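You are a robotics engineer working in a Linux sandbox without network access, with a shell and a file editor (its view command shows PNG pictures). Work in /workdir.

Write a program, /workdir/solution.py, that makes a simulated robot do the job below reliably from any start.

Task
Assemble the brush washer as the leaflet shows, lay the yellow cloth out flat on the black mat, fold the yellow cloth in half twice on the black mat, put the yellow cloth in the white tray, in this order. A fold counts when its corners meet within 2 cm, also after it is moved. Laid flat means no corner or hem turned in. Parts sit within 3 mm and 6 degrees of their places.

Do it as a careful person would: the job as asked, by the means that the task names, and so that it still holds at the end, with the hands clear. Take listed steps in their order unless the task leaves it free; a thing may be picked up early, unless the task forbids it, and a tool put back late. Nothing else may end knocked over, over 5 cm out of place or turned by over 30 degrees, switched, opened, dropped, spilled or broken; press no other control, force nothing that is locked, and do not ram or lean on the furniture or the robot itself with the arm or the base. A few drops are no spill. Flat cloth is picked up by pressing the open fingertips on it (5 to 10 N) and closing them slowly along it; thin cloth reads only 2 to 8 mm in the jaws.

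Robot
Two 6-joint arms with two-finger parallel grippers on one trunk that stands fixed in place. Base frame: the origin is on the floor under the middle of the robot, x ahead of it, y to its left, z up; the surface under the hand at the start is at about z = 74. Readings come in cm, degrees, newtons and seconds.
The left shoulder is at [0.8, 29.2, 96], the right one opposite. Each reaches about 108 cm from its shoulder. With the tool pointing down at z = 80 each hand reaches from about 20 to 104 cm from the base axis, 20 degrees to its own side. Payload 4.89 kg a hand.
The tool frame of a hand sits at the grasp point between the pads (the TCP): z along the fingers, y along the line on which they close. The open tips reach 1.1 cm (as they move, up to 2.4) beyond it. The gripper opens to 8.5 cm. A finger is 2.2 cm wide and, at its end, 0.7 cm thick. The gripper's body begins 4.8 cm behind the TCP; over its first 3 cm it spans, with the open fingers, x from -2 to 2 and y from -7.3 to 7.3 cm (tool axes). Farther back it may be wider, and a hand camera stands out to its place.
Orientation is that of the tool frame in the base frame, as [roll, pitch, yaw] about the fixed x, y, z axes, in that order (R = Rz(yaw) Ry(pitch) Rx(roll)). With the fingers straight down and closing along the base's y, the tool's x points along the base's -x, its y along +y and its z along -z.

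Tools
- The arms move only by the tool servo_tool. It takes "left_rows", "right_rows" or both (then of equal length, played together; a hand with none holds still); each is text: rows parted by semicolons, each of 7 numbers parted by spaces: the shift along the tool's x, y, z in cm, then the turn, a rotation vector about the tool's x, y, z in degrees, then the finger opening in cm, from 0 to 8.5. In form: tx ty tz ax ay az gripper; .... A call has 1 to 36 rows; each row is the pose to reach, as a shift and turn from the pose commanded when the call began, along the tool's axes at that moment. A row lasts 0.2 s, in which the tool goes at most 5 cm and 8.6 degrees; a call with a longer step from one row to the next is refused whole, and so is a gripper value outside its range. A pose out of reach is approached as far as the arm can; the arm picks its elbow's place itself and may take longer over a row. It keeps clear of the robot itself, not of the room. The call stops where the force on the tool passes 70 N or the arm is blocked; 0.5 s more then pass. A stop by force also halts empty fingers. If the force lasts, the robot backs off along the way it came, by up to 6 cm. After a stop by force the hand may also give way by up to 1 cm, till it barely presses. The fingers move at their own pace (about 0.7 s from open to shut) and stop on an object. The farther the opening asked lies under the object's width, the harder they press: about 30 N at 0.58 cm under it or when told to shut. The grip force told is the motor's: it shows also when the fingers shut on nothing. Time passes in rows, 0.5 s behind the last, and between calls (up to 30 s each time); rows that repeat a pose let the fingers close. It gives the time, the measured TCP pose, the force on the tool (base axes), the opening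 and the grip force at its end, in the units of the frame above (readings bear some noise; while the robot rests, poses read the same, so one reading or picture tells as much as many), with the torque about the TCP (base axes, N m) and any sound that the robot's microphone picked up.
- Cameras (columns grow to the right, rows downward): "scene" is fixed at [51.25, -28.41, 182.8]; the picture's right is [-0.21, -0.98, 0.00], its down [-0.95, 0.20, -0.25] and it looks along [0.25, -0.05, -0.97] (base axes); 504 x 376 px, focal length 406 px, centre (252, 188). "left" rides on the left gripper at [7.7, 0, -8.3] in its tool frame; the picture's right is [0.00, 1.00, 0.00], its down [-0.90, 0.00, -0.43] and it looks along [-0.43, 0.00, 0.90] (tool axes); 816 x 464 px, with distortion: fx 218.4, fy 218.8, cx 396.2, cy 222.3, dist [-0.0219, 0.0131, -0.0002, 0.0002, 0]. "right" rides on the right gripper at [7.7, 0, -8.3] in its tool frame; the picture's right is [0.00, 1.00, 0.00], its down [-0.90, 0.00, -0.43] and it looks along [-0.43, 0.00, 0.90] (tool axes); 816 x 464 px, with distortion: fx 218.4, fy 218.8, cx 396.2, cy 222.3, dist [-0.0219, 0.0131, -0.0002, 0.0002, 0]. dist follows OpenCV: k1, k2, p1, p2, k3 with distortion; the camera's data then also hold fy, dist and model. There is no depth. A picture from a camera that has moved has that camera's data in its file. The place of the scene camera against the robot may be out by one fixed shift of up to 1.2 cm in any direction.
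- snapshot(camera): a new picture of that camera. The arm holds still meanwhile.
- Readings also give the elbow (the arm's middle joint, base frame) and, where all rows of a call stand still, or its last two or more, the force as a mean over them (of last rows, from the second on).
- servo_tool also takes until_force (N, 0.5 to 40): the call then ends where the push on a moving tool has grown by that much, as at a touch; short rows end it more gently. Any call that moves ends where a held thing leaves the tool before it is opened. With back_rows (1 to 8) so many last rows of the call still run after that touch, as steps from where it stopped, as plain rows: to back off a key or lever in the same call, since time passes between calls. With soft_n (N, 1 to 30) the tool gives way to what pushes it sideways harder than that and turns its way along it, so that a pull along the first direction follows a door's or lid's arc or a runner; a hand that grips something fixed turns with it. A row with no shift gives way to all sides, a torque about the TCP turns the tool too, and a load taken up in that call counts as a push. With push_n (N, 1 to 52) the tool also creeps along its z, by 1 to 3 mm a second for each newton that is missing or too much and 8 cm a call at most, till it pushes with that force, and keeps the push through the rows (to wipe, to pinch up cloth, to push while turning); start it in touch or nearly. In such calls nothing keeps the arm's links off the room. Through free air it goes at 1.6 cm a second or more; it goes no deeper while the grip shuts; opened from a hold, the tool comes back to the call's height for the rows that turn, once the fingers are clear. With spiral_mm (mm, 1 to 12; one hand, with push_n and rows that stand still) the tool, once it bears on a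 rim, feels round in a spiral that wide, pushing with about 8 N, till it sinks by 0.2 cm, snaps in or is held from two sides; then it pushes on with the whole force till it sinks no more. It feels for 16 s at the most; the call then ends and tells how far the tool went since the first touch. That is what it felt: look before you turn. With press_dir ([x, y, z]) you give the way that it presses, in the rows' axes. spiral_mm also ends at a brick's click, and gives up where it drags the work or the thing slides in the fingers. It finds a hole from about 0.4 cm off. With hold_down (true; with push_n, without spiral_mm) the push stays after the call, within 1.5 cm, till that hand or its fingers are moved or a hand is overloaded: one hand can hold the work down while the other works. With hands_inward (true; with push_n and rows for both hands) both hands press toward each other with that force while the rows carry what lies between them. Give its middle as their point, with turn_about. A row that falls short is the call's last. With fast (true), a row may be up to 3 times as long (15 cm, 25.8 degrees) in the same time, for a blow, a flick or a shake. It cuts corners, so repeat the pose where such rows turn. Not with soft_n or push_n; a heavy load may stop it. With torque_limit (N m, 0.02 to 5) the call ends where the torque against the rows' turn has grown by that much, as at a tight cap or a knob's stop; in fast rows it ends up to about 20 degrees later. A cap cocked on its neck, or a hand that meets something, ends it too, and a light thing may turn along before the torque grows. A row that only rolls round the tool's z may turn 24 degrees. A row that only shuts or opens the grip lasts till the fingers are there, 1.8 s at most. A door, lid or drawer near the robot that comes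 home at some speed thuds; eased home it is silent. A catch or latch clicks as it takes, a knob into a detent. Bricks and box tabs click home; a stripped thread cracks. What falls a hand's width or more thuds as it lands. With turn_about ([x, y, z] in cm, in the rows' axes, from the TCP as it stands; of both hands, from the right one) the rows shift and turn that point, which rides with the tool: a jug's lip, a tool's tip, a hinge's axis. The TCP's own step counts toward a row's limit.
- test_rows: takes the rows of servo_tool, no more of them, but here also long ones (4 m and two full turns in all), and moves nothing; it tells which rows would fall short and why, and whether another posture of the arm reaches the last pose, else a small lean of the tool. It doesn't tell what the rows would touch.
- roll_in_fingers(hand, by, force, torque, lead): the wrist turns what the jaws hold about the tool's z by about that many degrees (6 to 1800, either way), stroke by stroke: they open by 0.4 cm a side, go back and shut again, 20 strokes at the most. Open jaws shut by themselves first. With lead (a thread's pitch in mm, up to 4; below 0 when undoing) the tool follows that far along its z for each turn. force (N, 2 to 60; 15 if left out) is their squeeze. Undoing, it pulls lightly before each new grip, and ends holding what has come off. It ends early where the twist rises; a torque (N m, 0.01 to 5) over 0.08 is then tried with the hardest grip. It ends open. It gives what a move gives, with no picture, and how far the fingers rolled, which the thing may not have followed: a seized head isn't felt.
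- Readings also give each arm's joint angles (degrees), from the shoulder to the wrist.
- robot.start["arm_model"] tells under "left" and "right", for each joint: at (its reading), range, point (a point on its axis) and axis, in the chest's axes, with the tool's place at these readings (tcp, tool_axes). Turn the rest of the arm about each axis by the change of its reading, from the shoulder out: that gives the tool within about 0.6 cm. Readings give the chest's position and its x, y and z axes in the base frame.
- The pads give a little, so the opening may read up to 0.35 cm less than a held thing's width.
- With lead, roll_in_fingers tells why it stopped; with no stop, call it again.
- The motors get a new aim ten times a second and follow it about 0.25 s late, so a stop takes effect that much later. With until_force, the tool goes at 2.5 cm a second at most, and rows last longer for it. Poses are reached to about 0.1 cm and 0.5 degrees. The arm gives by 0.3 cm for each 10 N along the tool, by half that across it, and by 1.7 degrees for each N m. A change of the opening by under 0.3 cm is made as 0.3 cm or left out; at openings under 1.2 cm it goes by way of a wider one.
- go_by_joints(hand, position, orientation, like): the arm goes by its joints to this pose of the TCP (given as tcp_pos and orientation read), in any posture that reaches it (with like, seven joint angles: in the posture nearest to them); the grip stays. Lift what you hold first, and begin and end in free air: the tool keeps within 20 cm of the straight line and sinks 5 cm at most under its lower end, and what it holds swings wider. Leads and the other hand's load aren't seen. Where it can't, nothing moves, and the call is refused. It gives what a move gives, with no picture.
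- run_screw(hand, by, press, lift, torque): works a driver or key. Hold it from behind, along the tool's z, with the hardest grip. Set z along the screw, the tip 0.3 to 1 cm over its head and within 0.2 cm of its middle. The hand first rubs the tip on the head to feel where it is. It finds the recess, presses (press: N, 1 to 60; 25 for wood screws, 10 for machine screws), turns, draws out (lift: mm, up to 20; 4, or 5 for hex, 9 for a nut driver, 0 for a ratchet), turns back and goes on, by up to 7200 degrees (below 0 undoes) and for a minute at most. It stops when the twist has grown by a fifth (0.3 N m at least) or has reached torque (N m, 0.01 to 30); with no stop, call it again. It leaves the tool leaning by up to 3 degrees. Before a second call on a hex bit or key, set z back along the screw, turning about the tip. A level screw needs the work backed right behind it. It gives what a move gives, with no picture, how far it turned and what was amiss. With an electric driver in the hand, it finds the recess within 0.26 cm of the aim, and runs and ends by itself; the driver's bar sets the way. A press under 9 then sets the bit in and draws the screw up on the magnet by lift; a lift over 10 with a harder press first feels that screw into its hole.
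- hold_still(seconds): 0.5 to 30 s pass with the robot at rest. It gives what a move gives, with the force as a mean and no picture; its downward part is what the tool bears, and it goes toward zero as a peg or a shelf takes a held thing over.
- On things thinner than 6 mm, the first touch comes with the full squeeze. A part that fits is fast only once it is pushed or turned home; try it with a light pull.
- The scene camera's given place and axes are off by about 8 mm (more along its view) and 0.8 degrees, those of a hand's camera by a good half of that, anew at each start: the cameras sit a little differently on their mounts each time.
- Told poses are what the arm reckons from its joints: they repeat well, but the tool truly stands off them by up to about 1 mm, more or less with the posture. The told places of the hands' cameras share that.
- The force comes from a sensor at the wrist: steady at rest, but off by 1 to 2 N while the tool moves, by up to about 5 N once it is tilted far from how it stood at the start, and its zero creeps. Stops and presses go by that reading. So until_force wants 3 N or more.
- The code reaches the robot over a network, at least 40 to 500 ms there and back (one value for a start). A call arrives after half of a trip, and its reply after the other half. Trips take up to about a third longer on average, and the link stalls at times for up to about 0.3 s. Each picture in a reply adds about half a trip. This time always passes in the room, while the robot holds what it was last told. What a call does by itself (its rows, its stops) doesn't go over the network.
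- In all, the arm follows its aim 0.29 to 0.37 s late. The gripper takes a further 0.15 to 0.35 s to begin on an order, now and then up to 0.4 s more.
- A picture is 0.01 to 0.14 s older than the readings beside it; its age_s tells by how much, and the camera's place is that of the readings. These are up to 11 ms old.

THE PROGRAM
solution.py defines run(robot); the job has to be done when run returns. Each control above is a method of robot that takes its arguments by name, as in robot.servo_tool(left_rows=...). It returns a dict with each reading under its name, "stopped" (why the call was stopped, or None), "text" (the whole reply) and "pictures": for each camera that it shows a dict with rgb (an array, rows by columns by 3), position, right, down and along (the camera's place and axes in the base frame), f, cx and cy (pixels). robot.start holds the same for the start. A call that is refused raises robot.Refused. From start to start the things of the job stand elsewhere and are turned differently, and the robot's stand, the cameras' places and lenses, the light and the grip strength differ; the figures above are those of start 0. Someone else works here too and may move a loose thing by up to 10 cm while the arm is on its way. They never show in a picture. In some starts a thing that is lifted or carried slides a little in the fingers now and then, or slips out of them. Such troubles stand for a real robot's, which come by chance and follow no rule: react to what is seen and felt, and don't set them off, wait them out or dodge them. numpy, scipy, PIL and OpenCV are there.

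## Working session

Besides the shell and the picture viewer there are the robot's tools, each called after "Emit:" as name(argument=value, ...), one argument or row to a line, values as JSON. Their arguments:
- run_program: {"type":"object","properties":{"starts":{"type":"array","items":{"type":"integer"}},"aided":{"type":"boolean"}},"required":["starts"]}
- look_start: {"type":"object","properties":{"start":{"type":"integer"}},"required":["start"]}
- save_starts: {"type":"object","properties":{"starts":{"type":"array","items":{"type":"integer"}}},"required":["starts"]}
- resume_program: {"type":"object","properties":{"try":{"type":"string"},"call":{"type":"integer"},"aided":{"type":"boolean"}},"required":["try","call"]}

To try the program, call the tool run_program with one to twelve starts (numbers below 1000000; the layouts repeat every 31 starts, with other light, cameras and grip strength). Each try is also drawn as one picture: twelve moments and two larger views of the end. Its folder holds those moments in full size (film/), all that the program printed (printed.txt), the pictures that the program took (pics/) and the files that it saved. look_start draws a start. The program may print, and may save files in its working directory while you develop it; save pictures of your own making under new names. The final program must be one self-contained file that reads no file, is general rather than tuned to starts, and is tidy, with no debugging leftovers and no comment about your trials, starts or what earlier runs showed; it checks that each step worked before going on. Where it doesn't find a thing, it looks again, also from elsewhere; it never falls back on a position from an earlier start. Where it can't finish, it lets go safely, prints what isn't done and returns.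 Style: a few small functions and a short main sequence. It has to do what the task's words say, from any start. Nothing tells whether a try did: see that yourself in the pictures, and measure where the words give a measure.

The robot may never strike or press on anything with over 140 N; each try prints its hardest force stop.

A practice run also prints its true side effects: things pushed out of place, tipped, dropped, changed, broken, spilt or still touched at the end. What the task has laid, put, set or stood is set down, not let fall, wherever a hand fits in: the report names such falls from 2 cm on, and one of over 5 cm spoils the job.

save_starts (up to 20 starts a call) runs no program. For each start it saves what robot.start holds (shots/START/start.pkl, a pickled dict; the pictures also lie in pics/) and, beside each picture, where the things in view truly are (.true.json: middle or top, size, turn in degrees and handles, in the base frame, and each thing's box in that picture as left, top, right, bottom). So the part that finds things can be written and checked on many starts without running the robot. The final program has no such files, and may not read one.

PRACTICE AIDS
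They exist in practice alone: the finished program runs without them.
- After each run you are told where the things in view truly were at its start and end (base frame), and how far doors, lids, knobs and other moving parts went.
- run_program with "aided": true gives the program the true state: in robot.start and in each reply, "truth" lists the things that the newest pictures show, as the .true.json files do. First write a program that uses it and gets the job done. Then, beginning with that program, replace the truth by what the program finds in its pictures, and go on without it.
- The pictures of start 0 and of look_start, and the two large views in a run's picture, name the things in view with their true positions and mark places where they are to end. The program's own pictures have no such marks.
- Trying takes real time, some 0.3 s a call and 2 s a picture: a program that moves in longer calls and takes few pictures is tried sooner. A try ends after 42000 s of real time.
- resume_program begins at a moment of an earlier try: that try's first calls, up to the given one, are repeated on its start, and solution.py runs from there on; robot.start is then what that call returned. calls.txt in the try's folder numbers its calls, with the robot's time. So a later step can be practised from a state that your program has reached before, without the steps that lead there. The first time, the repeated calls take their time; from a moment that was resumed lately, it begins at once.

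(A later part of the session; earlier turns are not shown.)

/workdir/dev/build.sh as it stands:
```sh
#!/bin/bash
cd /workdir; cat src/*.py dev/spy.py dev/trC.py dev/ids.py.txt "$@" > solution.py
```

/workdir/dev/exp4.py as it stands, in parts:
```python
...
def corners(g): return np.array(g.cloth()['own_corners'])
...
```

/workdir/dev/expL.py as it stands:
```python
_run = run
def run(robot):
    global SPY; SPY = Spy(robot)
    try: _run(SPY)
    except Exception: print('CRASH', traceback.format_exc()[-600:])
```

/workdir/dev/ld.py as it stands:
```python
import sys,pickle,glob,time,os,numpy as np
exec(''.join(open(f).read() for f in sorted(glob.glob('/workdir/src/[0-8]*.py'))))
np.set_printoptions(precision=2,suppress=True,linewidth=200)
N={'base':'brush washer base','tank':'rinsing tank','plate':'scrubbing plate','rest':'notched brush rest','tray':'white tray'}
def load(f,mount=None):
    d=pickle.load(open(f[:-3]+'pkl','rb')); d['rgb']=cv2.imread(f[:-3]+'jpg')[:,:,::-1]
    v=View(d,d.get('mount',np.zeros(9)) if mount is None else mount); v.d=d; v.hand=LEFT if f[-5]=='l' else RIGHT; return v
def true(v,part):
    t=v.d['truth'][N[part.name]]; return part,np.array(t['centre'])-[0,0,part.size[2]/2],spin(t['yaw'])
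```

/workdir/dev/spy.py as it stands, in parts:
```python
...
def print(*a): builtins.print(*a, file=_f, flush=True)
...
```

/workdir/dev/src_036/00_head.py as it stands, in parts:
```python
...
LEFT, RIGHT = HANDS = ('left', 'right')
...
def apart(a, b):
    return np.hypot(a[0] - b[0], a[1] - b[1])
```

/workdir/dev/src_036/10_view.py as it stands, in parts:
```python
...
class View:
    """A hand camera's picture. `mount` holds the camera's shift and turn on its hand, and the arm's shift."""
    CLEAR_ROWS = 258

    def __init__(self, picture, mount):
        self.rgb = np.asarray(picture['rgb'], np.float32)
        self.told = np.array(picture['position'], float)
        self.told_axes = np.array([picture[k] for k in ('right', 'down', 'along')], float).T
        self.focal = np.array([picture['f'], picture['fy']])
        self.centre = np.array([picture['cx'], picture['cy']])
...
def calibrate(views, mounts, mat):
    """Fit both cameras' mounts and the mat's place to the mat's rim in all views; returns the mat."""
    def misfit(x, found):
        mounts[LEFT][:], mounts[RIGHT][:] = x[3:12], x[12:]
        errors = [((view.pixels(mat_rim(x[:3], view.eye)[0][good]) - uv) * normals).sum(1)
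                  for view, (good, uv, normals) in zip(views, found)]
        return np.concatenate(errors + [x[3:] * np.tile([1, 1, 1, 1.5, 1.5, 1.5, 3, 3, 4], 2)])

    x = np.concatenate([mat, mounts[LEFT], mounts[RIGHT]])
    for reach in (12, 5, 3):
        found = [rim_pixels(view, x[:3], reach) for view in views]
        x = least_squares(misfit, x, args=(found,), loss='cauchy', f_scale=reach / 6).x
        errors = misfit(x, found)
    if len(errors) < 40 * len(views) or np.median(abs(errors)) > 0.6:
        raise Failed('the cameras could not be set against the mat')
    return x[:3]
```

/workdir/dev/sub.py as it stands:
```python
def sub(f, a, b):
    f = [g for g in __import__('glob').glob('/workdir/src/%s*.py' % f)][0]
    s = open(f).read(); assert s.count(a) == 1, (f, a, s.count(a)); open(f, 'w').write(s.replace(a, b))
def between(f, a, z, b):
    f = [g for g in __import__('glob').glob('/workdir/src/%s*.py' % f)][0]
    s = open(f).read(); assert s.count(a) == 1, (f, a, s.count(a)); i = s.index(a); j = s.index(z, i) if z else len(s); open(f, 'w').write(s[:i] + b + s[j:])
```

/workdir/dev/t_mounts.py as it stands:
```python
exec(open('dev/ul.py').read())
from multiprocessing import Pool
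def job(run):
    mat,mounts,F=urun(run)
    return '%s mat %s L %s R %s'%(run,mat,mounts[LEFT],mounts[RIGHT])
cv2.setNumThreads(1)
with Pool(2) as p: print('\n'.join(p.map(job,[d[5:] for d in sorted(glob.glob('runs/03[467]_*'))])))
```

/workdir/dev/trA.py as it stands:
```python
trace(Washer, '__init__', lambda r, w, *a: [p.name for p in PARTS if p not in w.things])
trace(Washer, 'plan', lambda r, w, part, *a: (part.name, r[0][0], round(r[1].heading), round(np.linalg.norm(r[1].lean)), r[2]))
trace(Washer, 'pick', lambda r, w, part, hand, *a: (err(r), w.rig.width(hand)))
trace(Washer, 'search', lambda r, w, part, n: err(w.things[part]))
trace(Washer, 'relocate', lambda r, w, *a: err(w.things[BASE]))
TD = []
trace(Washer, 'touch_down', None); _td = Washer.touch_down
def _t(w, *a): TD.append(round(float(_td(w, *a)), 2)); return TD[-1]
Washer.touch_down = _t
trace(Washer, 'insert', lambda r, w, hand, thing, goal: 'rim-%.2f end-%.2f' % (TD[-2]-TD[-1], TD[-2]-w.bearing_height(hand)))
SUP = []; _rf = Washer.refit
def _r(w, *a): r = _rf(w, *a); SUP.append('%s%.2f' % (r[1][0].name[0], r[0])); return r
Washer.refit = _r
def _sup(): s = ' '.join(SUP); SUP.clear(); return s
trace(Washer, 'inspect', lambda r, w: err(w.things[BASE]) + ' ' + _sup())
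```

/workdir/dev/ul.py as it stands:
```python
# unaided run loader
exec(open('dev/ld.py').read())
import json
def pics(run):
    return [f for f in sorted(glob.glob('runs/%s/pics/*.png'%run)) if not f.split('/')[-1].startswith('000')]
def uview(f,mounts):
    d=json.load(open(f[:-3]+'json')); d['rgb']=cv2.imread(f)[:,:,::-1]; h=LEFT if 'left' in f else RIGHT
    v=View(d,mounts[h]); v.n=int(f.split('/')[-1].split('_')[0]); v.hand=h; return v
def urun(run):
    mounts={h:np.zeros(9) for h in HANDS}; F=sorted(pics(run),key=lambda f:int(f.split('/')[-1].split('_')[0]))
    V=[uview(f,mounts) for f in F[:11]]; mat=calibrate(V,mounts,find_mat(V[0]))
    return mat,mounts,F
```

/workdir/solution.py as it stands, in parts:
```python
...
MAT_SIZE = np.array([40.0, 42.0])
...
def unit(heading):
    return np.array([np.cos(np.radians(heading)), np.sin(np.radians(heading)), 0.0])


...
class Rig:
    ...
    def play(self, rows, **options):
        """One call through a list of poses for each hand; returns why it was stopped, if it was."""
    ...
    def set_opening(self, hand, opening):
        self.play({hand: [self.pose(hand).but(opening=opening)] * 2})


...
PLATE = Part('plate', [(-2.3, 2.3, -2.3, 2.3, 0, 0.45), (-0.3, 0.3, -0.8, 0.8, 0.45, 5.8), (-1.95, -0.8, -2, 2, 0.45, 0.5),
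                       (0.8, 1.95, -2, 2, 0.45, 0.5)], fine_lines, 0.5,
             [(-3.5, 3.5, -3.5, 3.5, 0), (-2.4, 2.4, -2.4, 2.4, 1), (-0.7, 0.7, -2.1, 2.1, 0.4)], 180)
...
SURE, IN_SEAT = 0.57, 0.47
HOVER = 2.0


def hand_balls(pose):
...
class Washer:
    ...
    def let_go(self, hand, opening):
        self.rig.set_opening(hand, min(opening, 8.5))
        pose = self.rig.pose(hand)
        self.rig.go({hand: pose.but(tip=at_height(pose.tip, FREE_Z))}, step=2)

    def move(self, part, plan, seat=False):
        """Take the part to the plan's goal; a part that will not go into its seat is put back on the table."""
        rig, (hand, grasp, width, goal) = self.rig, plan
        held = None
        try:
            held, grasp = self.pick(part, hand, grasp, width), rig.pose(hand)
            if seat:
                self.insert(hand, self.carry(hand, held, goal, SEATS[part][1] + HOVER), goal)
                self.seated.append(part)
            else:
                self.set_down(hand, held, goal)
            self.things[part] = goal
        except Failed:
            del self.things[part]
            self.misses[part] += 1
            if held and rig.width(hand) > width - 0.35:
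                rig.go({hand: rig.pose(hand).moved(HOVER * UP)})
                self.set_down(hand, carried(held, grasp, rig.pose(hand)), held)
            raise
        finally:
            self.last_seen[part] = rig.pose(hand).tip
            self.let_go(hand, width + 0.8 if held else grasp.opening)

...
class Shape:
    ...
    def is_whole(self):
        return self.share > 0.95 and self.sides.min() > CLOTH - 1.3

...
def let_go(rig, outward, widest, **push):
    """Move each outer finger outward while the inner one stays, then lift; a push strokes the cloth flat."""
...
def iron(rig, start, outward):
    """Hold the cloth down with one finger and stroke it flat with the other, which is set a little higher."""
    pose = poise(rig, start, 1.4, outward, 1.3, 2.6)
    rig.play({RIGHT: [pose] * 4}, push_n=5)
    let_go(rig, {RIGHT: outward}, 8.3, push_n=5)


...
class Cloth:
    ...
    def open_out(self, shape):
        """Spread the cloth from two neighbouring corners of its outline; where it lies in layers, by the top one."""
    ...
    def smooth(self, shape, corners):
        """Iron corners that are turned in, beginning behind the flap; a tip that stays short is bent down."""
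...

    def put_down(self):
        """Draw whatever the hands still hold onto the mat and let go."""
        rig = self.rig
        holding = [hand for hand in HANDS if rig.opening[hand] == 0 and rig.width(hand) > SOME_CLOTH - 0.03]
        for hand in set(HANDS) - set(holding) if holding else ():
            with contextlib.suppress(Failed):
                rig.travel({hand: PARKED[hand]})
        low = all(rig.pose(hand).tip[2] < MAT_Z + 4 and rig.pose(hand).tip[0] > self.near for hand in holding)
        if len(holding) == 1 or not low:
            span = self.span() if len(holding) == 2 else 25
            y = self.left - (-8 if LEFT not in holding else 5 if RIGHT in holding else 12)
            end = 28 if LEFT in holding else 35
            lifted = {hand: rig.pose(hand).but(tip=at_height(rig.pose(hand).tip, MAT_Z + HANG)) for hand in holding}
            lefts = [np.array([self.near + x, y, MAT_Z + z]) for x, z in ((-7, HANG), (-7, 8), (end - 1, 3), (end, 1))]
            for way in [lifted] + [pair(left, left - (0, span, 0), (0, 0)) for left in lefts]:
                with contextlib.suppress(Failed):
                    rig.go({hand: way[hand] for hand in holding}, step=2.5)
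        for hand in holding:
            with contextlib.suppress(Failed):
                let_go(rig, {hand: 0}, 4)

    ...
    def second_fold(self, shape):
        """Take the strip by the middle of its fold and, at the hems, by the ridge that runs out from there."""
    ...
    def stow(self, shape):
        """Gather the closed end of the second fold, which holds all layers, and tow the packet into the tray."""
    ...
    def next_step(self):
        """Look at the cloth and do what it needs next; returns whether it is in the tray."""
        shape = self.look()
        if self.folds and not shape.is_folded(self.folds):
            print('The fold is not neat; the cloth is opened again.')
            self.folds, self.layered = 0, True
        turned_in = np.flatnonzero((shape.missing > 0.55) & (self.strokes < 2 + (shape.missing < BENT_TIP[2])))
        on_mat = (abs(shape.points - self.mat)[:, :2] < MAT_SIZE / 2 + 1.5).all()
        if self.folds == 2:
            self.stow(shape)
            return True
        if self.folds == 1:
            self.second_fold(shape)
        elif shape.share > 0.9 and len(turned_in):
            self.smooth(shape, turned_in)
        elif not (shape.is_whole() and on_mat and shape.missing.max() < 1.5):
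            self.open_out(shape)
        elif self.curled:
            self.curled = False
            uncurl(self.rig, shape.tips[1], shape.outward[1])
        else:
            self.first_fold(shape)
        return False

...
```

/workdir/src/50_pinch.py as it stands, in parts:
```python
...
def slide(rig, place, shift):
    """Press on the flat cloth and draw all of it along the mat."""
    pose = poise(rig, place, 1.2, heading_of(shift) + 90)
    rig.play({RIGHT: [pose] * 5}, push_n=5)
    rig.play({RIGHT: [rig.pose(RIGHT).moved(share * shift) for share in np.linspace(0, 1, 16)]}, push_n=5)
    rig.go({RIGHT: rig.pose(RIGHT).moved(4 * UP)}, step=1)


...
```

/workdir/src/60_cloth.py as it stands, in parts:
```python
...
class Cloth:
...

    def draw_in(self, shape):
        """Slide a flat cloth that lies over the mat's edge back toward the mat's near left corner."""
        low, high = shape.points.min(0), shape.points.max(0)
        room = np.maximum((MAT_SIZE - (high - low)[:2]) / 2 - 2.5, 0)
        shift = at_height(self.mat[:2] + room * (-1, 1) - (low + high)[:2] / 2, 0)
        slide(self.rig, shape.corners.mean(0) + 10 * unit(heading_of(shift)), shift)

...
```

```bash
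cd /workdir; python3 - <<'E'
exec(open('dev/sub.py').read())
sub('10','''`mount` holds the camera's shift and turn on its hand, and the arm's shift."""''','''`mount` holds the camera's shift and turn on its hand, and the arm's level shift."""''')
sub('10','mounts[LEFT][:], mounts[RIGHT][:] = x[3:12], x[12:]','mounts[LEFT][:8], mounts[RIGHT][:8] = x[3:11], x[11:]')
sub('10','np.tile([1, 1, 1, 1.5, 1.5, 1.5, 3, 3, 4], 2)','np.tile([1, 1, 1, 1.5, 1.5, 1.5, 3, 3], 2)')
sub('10','x = np.concatenate([mat, mounts[LEFT], mounts[RIGHT]])','x = np.concatenate([mat, mounts[LEFT][:8], mounts[RIGHT][:8]])')
E
python3 dev/t_mounts.py | sed 's/  */ /g'; ls runs/037_start9/film; sed -n 74,99p runs/037_start9/calls.txt | tr '\n' ';'
```

```text
034_start33 mat [ 78.71 -32.66 -0.06] L [ 0.27 0.72 0.17 0.06 0.27 0.18 -0.01 0.1 0. ] R [ 0.02 0.17 0.07 -0.2 -0.26 -0.17 0.01 -0.1 0. ]
034_start34 mat [ 78.82 -32.78 -0.01] L [ 0.07 0.42 0.05 0.44 0.27 0.37 -0.05 -0.08 0. ] R [-0.06 -0.17 -0.52 -0.24 -0.03 0.83 0.05 0.08 0. ]
034_start35 mat [ 78.8 -32.75 0.06] L [-0.01 0.37 0.11 0.01 0.21 0.04 -0.14 0.03 0. ] R [ 0.37 0.09 -0.31 0.2 -0.03 0.21 0.14 -0.03 0. ]
034_start36 mat [ 78.83 -32.75 0.01] L [ 0.13 0.26 -0.1 -0.19 0.35 0.26 -0.14 0.06 0. ] R [ 0.53 -0.25 -0.57 -0.33 -0.59 0.28 0.14 -0.06 0. ]
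034_start37 mat [ 78.8 -32.74 0.02] L [ 0.19 0.19 0. 0.15 -0.13 0.17 -0.05 0.14 0. ] R [ 0.08 -0.1 -0.62 -0.1 0.08 -0.11 0.05 -0.14 0. ]
034_start38 mat [ 78.85 -32.64 0.1 ] L [ 0.38 0.32 -0.02 -0.3 -0.24 0.16 0.11 0.09 0. ] R [-0.22 0.13 -0.34 0.11 0.15 -0.33 -0.11 -0.09 0. ]
034_start41 mat [ 78.78 -32.81 -0.01] L [-0.19 0.43 -0. 0.34 0.02 -0.24 -0.11 -0. 0. ] R [ 0.11 0.11 0.9 -0.02 0.11 -0.25 0.11 0. 0. ]
034_start44 mat [ 78.95 -32.81 0.07] L [ 0.11 0.07 0.27 0.08 -0.19 -0.12 -0.11 -0.05 0. ] R [-0.09 -0.28 -0.23 -0.07 0.68 0.27 0.11 0.05 0. ]
034_start45 mat [ 78.91 -37.74 0.07] L [ 0.06 -0.01 -0.74 -0.57 -0.17 0.21 0. -0.08 0. ] R [-0.08 0.04 0.97 0.06 -0.43 -0.32 -0. 0.08 0. ]
034_start51 mat [ 78.84 -32.72 0.02] L [ 0.23 0.45 0.23 0.47 0.29 0.45 -0.04 0.12 0. ] R [ 0.7 0.1 -0.35 -0.15 0.29 -0.33 0.04 -0.12 0. ]
034_start53 mat [ 78.81 -37.78 0.07] L [ 0.09 0.16 1.17 0.21 0.33 0.07 -0.09 0.09 0. ] R [ 0.38 0.35 0.2 -0.26 -0.14 -0.66 0.09 -0.09 0. ]
034_start55 mat [ 78.91 -32.75 0.08] L [-0.26 0.18 -0.79 -0.16 0.07 -0.03 -0.08 -0.06 0. ] R [-0.13 0.3 -0.4 -0.2 0.09 -0.35 0.08 0.06 0. ]
036_start101 mat [ 78.71 -32.76 0. ] L [-0.6 0.21 -0.5 0.14 0.49 -0.16 -0.05 0.12 0. ] R [-0.61 0.05 0.24 0.24 -0.49 -0.26 0.05 -0.12 0. ]
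036_start102 mat [ 78.77 -32.82 -0.08] L [ 0.38 0.14 -0.46 0.03 -0.62 -0.35 -0.08 -0.07 0. ] R [0.35 0.48 0.39 0.23 0.07 0.13 0.08 0.07 0. ]
036_start108 mat [ 78.84 -32.66 0.08] L [-0.3 0.19 -0.62 -0.67 0.03 -0.18 0.09 0.18 0. ] R [ 0.1 -0.45 -0.18 -0.49 -0.3 -0.79 -0.09 -0.15 0. ]
036_start110 mat [ 78.78 -32.79 0. ] L [-0.01 0.38 -0.16 -0.21 0.04 -0.29 -0.12 -0.01 0. ] R [ 0.81 0.1 -0.28 0.22 0.13 0.21 0.12 0.01 0. ]
036_start112 mat [ 78.72 -37.78 -0.02] L [ 0.41 -0.03 -1.08 -0.58 0.24 0.28 -0.1 0.04 0. ] R [ 0.26 0.27 1.37 -0.19 0.18 0.04 0.1 -0.04 0. ]
036_start114 mat [ 78.87 -32.69 0.02] L [ 0.04 0.35 -0.6 0.38 0.08 0.52 0.09 0.03 0. ] R [ 0.06 -0.21 -1.08 0.17 -0.24 -0.03 -0.09 -0.03 0. ]
036_start116 mat [ 83.87 -32.83 -0.01] L [ 0.4 0.25 0.63 -0.02 -0.37 -0.43 -0.15 0.04 0. ] R [-0.3 0.15 -0.51 -0.11 0.15 0.06 0.15 -0.04 0. ]
036_start118 mat [ 78.7 -32.7 -0.07] L [-0.16 0.27 -0.3 -0.19 0.9 0.26 0. 0.09 0. ] R [-0.41 0.47 -0.5 0.08 0.2 -0.16 -0. -0.09 0. ]
036_start119 mat [ 78.98 -32.67 0.08] L [ 0.18 -0.02 -0.5 0.12 0.19 0.21 0.14 0.01 0. ] R [ 0.05 -0.2 -1.9 0.19 -0.08 -0.39 -0.14 -0.01 0. ]
036_start123 mat [ 78.9 -37.66 0.05] L [ 0.01 -0.09 -0.46 -0.36 -0.05 -0.05 0.08 0.04 0. ] R [ 0.08 0.11 0.04 -0.01 0.41 0.18 -0.08 -0.04 0. ]
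036_start93 mat [ 78.92 -32.65 0.02] L [-0.32 0.02 0.74 0.13 0.51 -0.37 0. 0.11 0. ] R [-0.14 0.29 -0.63 -0.15 -0.58 -0.31 -0. -0.11 0. ]
036_start94 mat [ 78.91 -32.65 0.14] L [ 0.05 0.41 -0.04 0.15 -0.02 -0.38 0.08 0.08 0. ] R [ 0. 0.4 0.47 -0.23 0.06 -0.53 -0.08 -0.08 0. ]
037_start0 mat [ 78.89 -32.79 0. ] L [-0.3 0.37 0.37 0.03 -0. 0.13 -0.09 -0.1 0. ] R [-0.12 -0.3 -0.51 -0.06 0.23 0.34 0.09 0.1 0. ]
037_start1 mat [ 78.82 -32.77 0.07] L [-0.31 0.28 0.88 0.08 0.3 0.12 -0.12 0.08 0. ] R [ 0.06 0.22 -0.33 -0.35 -0.09 -0.24 0.12 -0.08 0. ]
037_start10 mat [ 78.77 -32.72 0.02] L [-0.09 0.19 -1.05 -0.01 0.54 -0.25 0.07 0.09 0. ] R [ 0.06 -0.09 0.39 -0.2 0.14 0.31 -0.07 -0.09 0. ]
037_start13 mat [ 78.72 -32.75 -0.06] L [ 0.42 0.45 -0.88 0.16 0.19 0.07 -0.02 0.09 0. ] R [-0.24 0.12 0.13 -0.12 0.03 -0.51 0.02 -0.09 0. ]
037_start14 mat [ 78.86 -37.85 -0.03] L [ 0.24 -0.78 0.92 -0.14 0.03 -0.25 -0.11 0.07 0. ] R [ 0.64 -0.31 -0.54 -0.55 -0.36 0.16 0.11 -0.07 0. ]
037_start19 mat [ 78.78 -37.74 -0. ] L [ 0.07 0.75 0.42 0.02 0.03 0.44 -0.09 0.03 0. ] R [ 0.26 0.64 0.45 -0.17 0.09 0.5 0.09 -0.03 0. ]
037_start22 mat [ 78.8 -37.76 0.01] L [-0.3 -0.23 -0.78 -0.17 -0.36 -0.04 -0.14 -0.07 0. ] R [ 0.36 -0.02 0.09 0.2 0.21 0.08 0.14 0.07 0. ]
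037_start23 mat [ 83.79 -32.84 0.02] L [-0.04 0.19 -0.35 -0.21 -0.39 0.53 -0.03 -0.01 0. ] R [ 0.06 -0.45 -0.16 -0.13 -0.29 -0.33 0.03 0.01 0. ]
037_start24 mat [ 78.84 -32.74 -0.02] L [ 0.11 -0.3 -0.59 -0.12 -0.14 0.15 0.09 -0.1 0. ] R [ 0.22 0.62 -0.14 -0.21 -0.22 0.03 -0.09 0.1 0. ]
037_start6 mat [ 78.8 -32.65 0.05] L [ 0.48 0.04 -1.26 0.06 -0.49 0.03 0.01 0.15 0. ] R [ 0.06 -0.03 0.06 -0.35 -0.1 0.31 -0.01 -0.15 0. ]
037_start8 mat [ 78.81 -32.7 0.01] L [-0.13 0.38 -0.3 0.62 -0.13 -0.7 0.07 -0.03 0. ] R [-0.17 0.15 -0.38 -0.8 -0.1 -0.19 -0.07 0.03 0. ]
037_start9 mat [ 78.75 -32.67 -0.01] L [-0.04 0.35 0.98 -0.06 -0.31 0.02 0.04 0.06 0. ] R [-0.23 -0.22 -0.54 -0.07 0.07 -0. -0.04 -0.06 0. ]
00_0s.png
01_23s.png
02_44s.png
03_79s.png
04_96s.png
05_124s.png
06_148s.png
07_178s.png
08_213s.png
09_271s.png
10_318s.png
11_367s.png
74 170.6 s servo_tool;75 172.2 s servo_tool;76 173.3 s servo_tool;77 177.8 s servo_tool;78 179.2 s servo_tool;79 182.3 s servo_tool;80 182.4 s snapshot;81 184.5 s servo_tool;82 184.6 s snapshot;83 188.0 s servo_tool;84 189.6 s servo_tool;85 190.7 s servo_tool;86 195.4 s servo_tool;87 196.9 s servo_tool;88 200.9 s servo_tool;89 204.2 s servo_tool;90 206.8 s servo_tool;91 208.6 s servo_tool;92 213.1 s servo_tool;93 214.7 s servo_tool;94 215.8 s servo_tool;95 219.6 s servo_tool;96 221.2 s servo_tool;97 224.3 s servo_tool;98 224.4 s snapshot;99 227.2 s servo_tool;
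```

View /workdir/runs/037_start9/film.png

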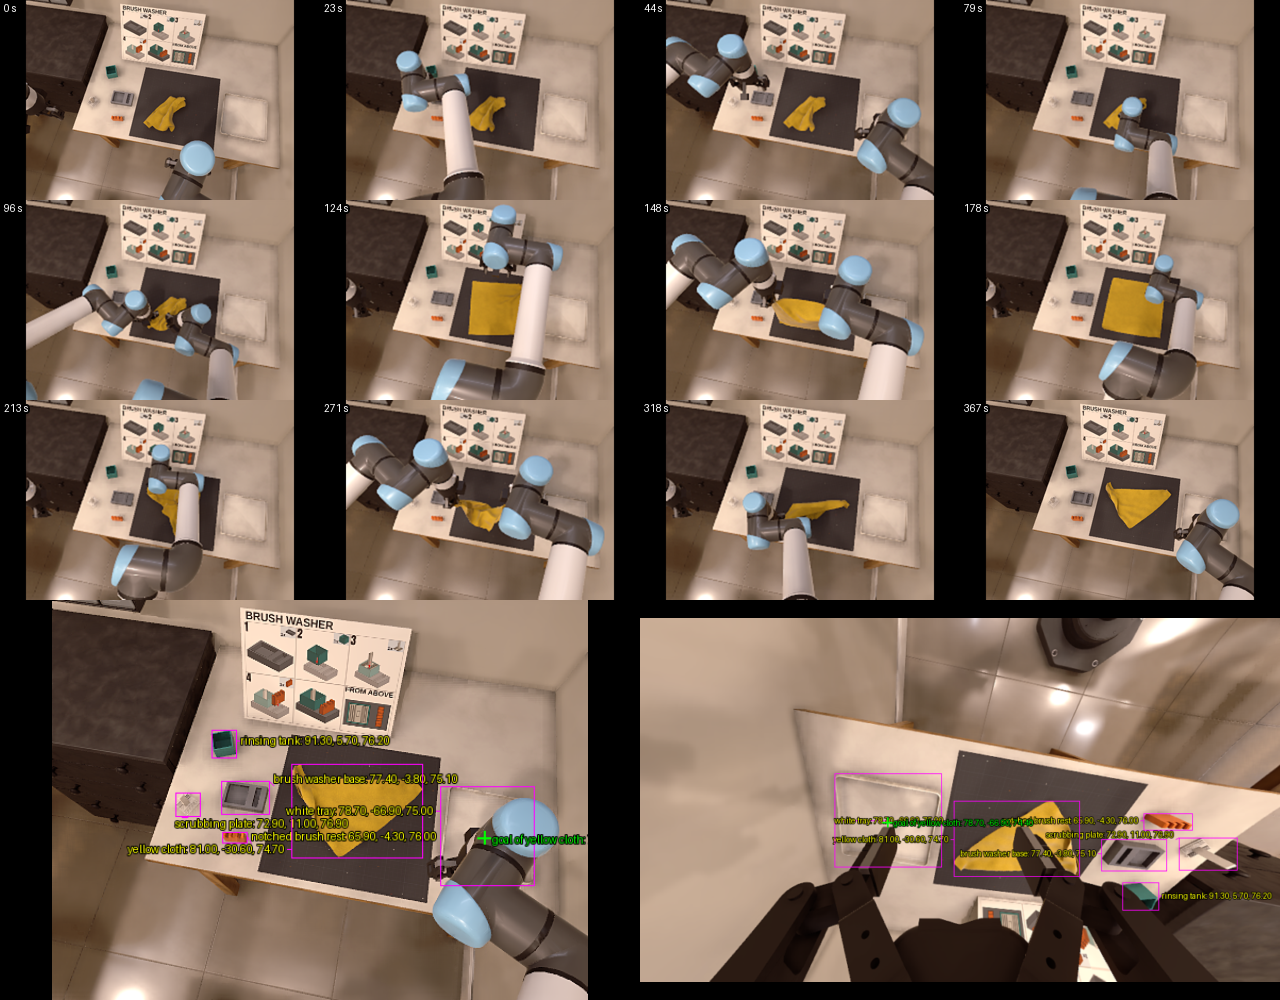

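```bash
cd /workdir; python3 - <<'E'
exec(open('dev/ld.py').read())
import re
for run in ('032','034','037'):
    out=[]
    for d in sorted(glob.glob('runs/%s_*'%run)):
        P={}
        for f in sorted(glob.glob(d+'/*look_r.pkl')):
            x=pickle.load(open(f,'rb')); P[x['call']]=np.array(x['cloth']['own_corners']).mean(0)
        last=None; n=0; row=[]
        for l in open(d+'/log.txt'):
            m=re.match(r'#(\d+) t\d+ (\w+)',l)
            if not m: continue
            if m[2]=='iron': n+=1
            if m[2]=='look':
                c=int(m[1])
                if n and last in P and c in P: row.append('%.1f/%d'%(apart(P[c],P[last]),n))
                last,n=c,0
        out.append(d.split('start')[1]+': '+' '.join(row))
    print(run,' | '.join(out))
E
```

```text
032 39: 3.3/2 | 42: 0.5/1 | 43: 0.3/2 4.3/2 1.2/1 0.3/1 | 46: 0.6/2 3.4/2 0.1/1 | 47: 0.3/1 | 48: 0.2/1 | 49: 4.3/2 | 54: 1.6/2 0.2/1 | 57: 0.3/1 1.8/3 | 58: 4.1/2 0.3/2 0.1/2 | 59: 0.5/2 | 60: 0.3/2 0.4/1
034 33: 0.6/1 0.1/1 | 34: 4.8/2 0.2/1 | 35: 0.2/1 0.2/1 | 36: 0.7/1 | 37: 0.4/1 4.5/3 1.2/1 | 38: 0.5/2 0.0/1 | 41: 0.5/2 | 44: 0.2/2 | 45:  | 51: 4.2/2 0.1/1 | 53: 0.5/2 0.3/1 0.1/1 | 55: 4.2/1 0.1/1
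037 0:  | 1:  | 10: 0.5/3 | 13: 0.2/1 0.1/1 | 14:  | 19: 0.3/2 0.5/1 0.0/1 | 22: 0.8/2 0.0/1 0.6/1 | 23:  | 24: 0.3/2 0.4/1 0.1/1 | 6: 0.4/2 | 8: 0.3/1 | 9: 4.5/1 2.5/2
```

```bash
cd /workdir; python3 - <<'E'
exec(open('dev/sub.py').read())
sub('50','''    rig.play({RIGHT: [pose] * 4}, push_n=5)
    let_go(rig, {RIGHT: outward}, 8.3, push_n=5)''','''    rig.play({RIGHT: [pose] * 4}, push_n=7)
    let_go(rig, {RIGHT: outward}, 8.3, push_n=7)''')
between('60','    def draw_in(self, shape):','    def put_down(self):','''    def overhangs(self, shape):
        """How far the cloth lies over the mat's far, left, near and right edge."""
        return np.array([((shape.points - self.mat) @ unit(90 * k)).max() - MAT_SIZE[k % 2] / 2 for k in range(4)])

    def draw_in(self, shape):
        """Slide the flat cloth back from the edge that it lies over; drawn square to its sides, it does not pleat."""
        overhangs = self.overhangs(shape)
        away = -unit(shape.turn + 90 * overhangs.argmax())
        slide(self.rig, shape.corners.mean(0) + 11 * away, (overhangs.max() + 2) * away)

''')
between('60','''        if self.folds == 2:
            self.stow(shape)''','''        elif self.curled:''','''        open_wide, on_mat = shape.share > 0.9, self.overhangs(shape).max() < 0
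        if self.folds == 2:
            self.stow(shape)
            return True
        if self.folds == 1:
            self.second_fold(shape)
        elif open_wide and not on_mat and abs(shape.turn) < 15:
            self.draw_in(shape)
        elif open_wide and len(turned_in):
            self.smooth(shape, turned_in)
        elif not (shape.is_whole() and on_mat and shape.missing.max() < 1.5):
            self.open_out(shape)
''')
sub('30','''HOVER = 2.0
''','''HOVER = 2.0
WIDEST = {PLATE: 2.1}  # fingers that open wider on letting go can jam inside the tank
''')
sub('30','''self.let_go(hand, width + 0.8 if held else grasp.opening)''','''self.let_go(hand, min(width + 0.8, WIDEST.get(part, 8.5)) if held else grasp.opening)''')
sub('30','self.rig.set_opening(hand, min(opening, 8.5))','self.rig.set_opening(hand, opening)')
E
dev/build.sh dev/trA.py dev/expL.py; SQ=2 PK=3 python3 dev/mock4.py 3 14 22 23; grep '==\|!!\|Trying\|CRASH\|FAILED\|time\|not done' /tmp/mock/log.txt; python3 dev/mock2.py 0 1 5 23 >/dev/null 2>&1; grep '==\|!!\|CRASH\|plan\|time' /tmp/mock/log.txt | head -30
cat src/*.py > solution.py; python3 -m pyflakes solution.py; python3 -c "import solution"; diff dev/solution_036.py solution.py; awk 'length>125' solution.py | wc -l
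```

```text
== start 3
time 437
== start 14
time 437
== start 22
time 355
== start 23
time 355
== start 0
#13 t53 plan ('tank', 'r', -132, 0, 5.4)
#22 t76 plan ('plate', 'r', 149, 16, 1.6)
#31 t101 plan ('rest', 'l', -118, 0, 1.4)
time 1618
== start 1
#11 t43 plan ('base', 'r', -105, 0, 6.8)
#22 t73 plan ('tank', 'l', 6, 0, 5.4)
#31 t98 plan ('plate', 'r', 167, 0, 1.6)
#40 t122 plan ('rest', 'r', -143, 0, 1.4)
time 1614
== start 5
#11 t42 plan ('base', 'l', -98, 0, 6.8)
#22 t72 plan ('tank', 'r', 172, 8, 5.4)
#31 t98 plan ('plate', 'l', 32, 4, 1.6)
#40 t121 plan ('rest', 'r', -58, 0, 1.4)
time 1987
== start 23
#11 t43 plan ('base', 'r', -162, 0, 6.8)
#22 t71 plan ('tank', 'l', 110, 0, 5.4)
#31 t93 plan ('plate', 'l', -94, 4, 1.6)
#41 t120 plan ('rest', 'r', -172, 0, 1.4)
time 1588
52c52
<     """A hand camera's picture. `mount` holds the camera's shift and turn on its hand, and the arm's shift."""
---
>     """A hand camera's picture. `mount` holds the camera's shift and turn on its hand, and the arm's level shift."""
170c170
<         mounts[LEFT][:], mounts[RIGHT][:] = x[3:12], x[12:]
---
>         mounts[LEFT][:8], mounts[RIGHT][:8] = x[3:11], x[11:]
173c173
<         return np.concatenate(errors + [x[3:] * np.tile([1, 1, 1, 1.5, 1.5, 1.5, 3, 3, 4], 2)])
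---
>         return np.concatenate(errors + [x[3:] * np.tile([1, 1, 1, 1.5, 1.5, 1.5, 3, 3], 2)])
175c175
<     x = np.concatenate([mat, mounts[LEFT], mounts[RIGHT]])
---
>     x = np.concatenate([mat, mounts[LEFT][:8], mounts[RIGHT][:8]])
367c367,369
<     return np.clip((rgb[..., 1] - rgb[..., 0]) / (rgb[..., 1] + 20), 0, 0.3)
---
>     """How teal the picture is; what a teal rim encloses counts as teal too."""
>     teal = np.clip((rgb[..., 1] - rgb[..., 0]) / (rgb[..., 1] + 20), 0, 0.3)
>     return cv2.morphologyEx(teal, cv2.MORPH_CLOSE, np.ones((25, 25)))
536a539
> WIDEST = {PLATE: 2.1}  # fingers that open wider on letting go can jam inside the tank
609a613
>         self.misses[part] += 1
616a621,629
>     def goals(self, part):
>         """The part's seats; a tank that may have the plate in it has to go in with the plate the right way round."""
>         if part is not TANK or PLATE in self.things:
>             return self.seats(part)
>         _, position, rotation = self.things[TANK]
>         views, floor = self.views_of(position), position + 0.3 * UP
>         contrasts = [fit_edges(PLATE, views, floor, rotation * spin(turn), 0.15, self.besides(PLATE))[1] for turn in (0, 90)]
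>         return self.seats(TANK)[np.argmax(contrasts)::2]
> 
731c744
<         self.rig.set_opening(hand, min(opening, 8.5))
---
>         self.rig.set_opening(hand, opening)
756c769
<             self.let_go(hand, width + 0.8 if held else grasp.opening)
---
>             self.let_go(hand, min(width + 0.8, WIDEST.get(part, 8.5)) if held else grasp.opening)
783,786c796,799
<             if part in self.things or fit_edges(part, views, *seat[1:], 0.15, self.besides(part))[1] < IN_SEAT:
<                 break
<             self.things[part] = seat
<             self.seated.append(part)
---
>             possible = part not in self.things and (part is not PLATE or TANK in self.seated)
>             if possible and fit_edges(part, views, *seat[1:], 0.15, self.besides(part))[1] > IN_SEAT:
>                 self.things[part] = seat
>                 self.seated.append(part)
807c820
<         lost = [part for part in loose if part not in self.things]
---
>         lost = [part for part in loose if part not in self.things and (part is loose[0] or not self.misses[part])]
819c832
<             self.move(loose[0], self.plan(loose[0], self.seats(loose[0])), seat=True)
---
>             self.move(loose[0], self.plan(loose[0], self.goals(loose[0])), seat=True)
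1103,1104c1116,1125
<     rig.play({RIGHT: [pose] * 4}, push_n=5)
<     let_go(rig, {RIGHT: outward}, 8.3, push_n=5)
---
>     rig.play({RIGHT: [pose] * 4}, push_n=7)
>     let_go(rig, {RIGHT: outward}, 8.3, push_n=7)
> 
> 
> def slide(rig, place, shift):
>     """Press on the flat cloth and draw all of it along the mat."""
>     pose = poise(rig, place, 1.2, heading_of(shift) + 90)
>     rig.play({RIGHT: [pose] * 5}, push_n=5)
>     rig.play({RIGHT: [rig.pose(RIGHT).moved(share * shift) for share in np.linspace(0, 1, 16)]}, push_n=5)
>     rig.go({RIGHT: rig.pose(RIGHT).moved(4 * UP)}, step=1)
1264a1286,1295
>     def overhangs(self, shape):
>         """How far the cloth lies over the mat's far, left, near and right edge."""
>         return np.array([((shape.points - self.mat) @ unit(90 * k)).max() - MAT_SIZE[k % 2] / 2 for k in range(4)])
> 
>     def draw_in(self, shape):
>         """Slide the flat cloth back from the edge that it lies over; drawn square to its sides, it does not pleat."""
>         overhangs = self.overhangs(shape)
>         away = -unit(shape.turn + 90 * overhangs.argmax())
>         slide(self.rig, shape.corners.mean(0) + 11 * away, (overhangs.max() + 2) * away)
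> 
1395c1426
<         on_mat = (abs(shape.points - self.mat)[:, :2] < MAT_SIZE / 2 + 1.5).all()
---
>         open_wide, on_mat = shape.share > 0.9, self.overhangs(shape).max() < 0
1401c1432,1434
<         elif shape.share > 0.9 and len(turned_in):
---
>         elif open_wide and not on_mat and abs(shape.turn) < 15:
>             self.draw_in(shape)
>         elif open_wide and len(turned_in):
1413c1446
<         for _ in range(40):
---
>         for _ in range(60):
2
python3.13: No module named pyflakes
```

```bash
cd /workdir && cat src/*.py | diff - solution.py && echo same && cp solution.py dev/solution_039.py && wc solution.py && python3 -c "import solution; print('ok')" && ls
```

```text
same
 1467  9454 74351 solution.py
ok
__pycache__
dev
log.txt
pics
runs
shots
solution.py
src
start0
summ.py
summ2.py
viz
```

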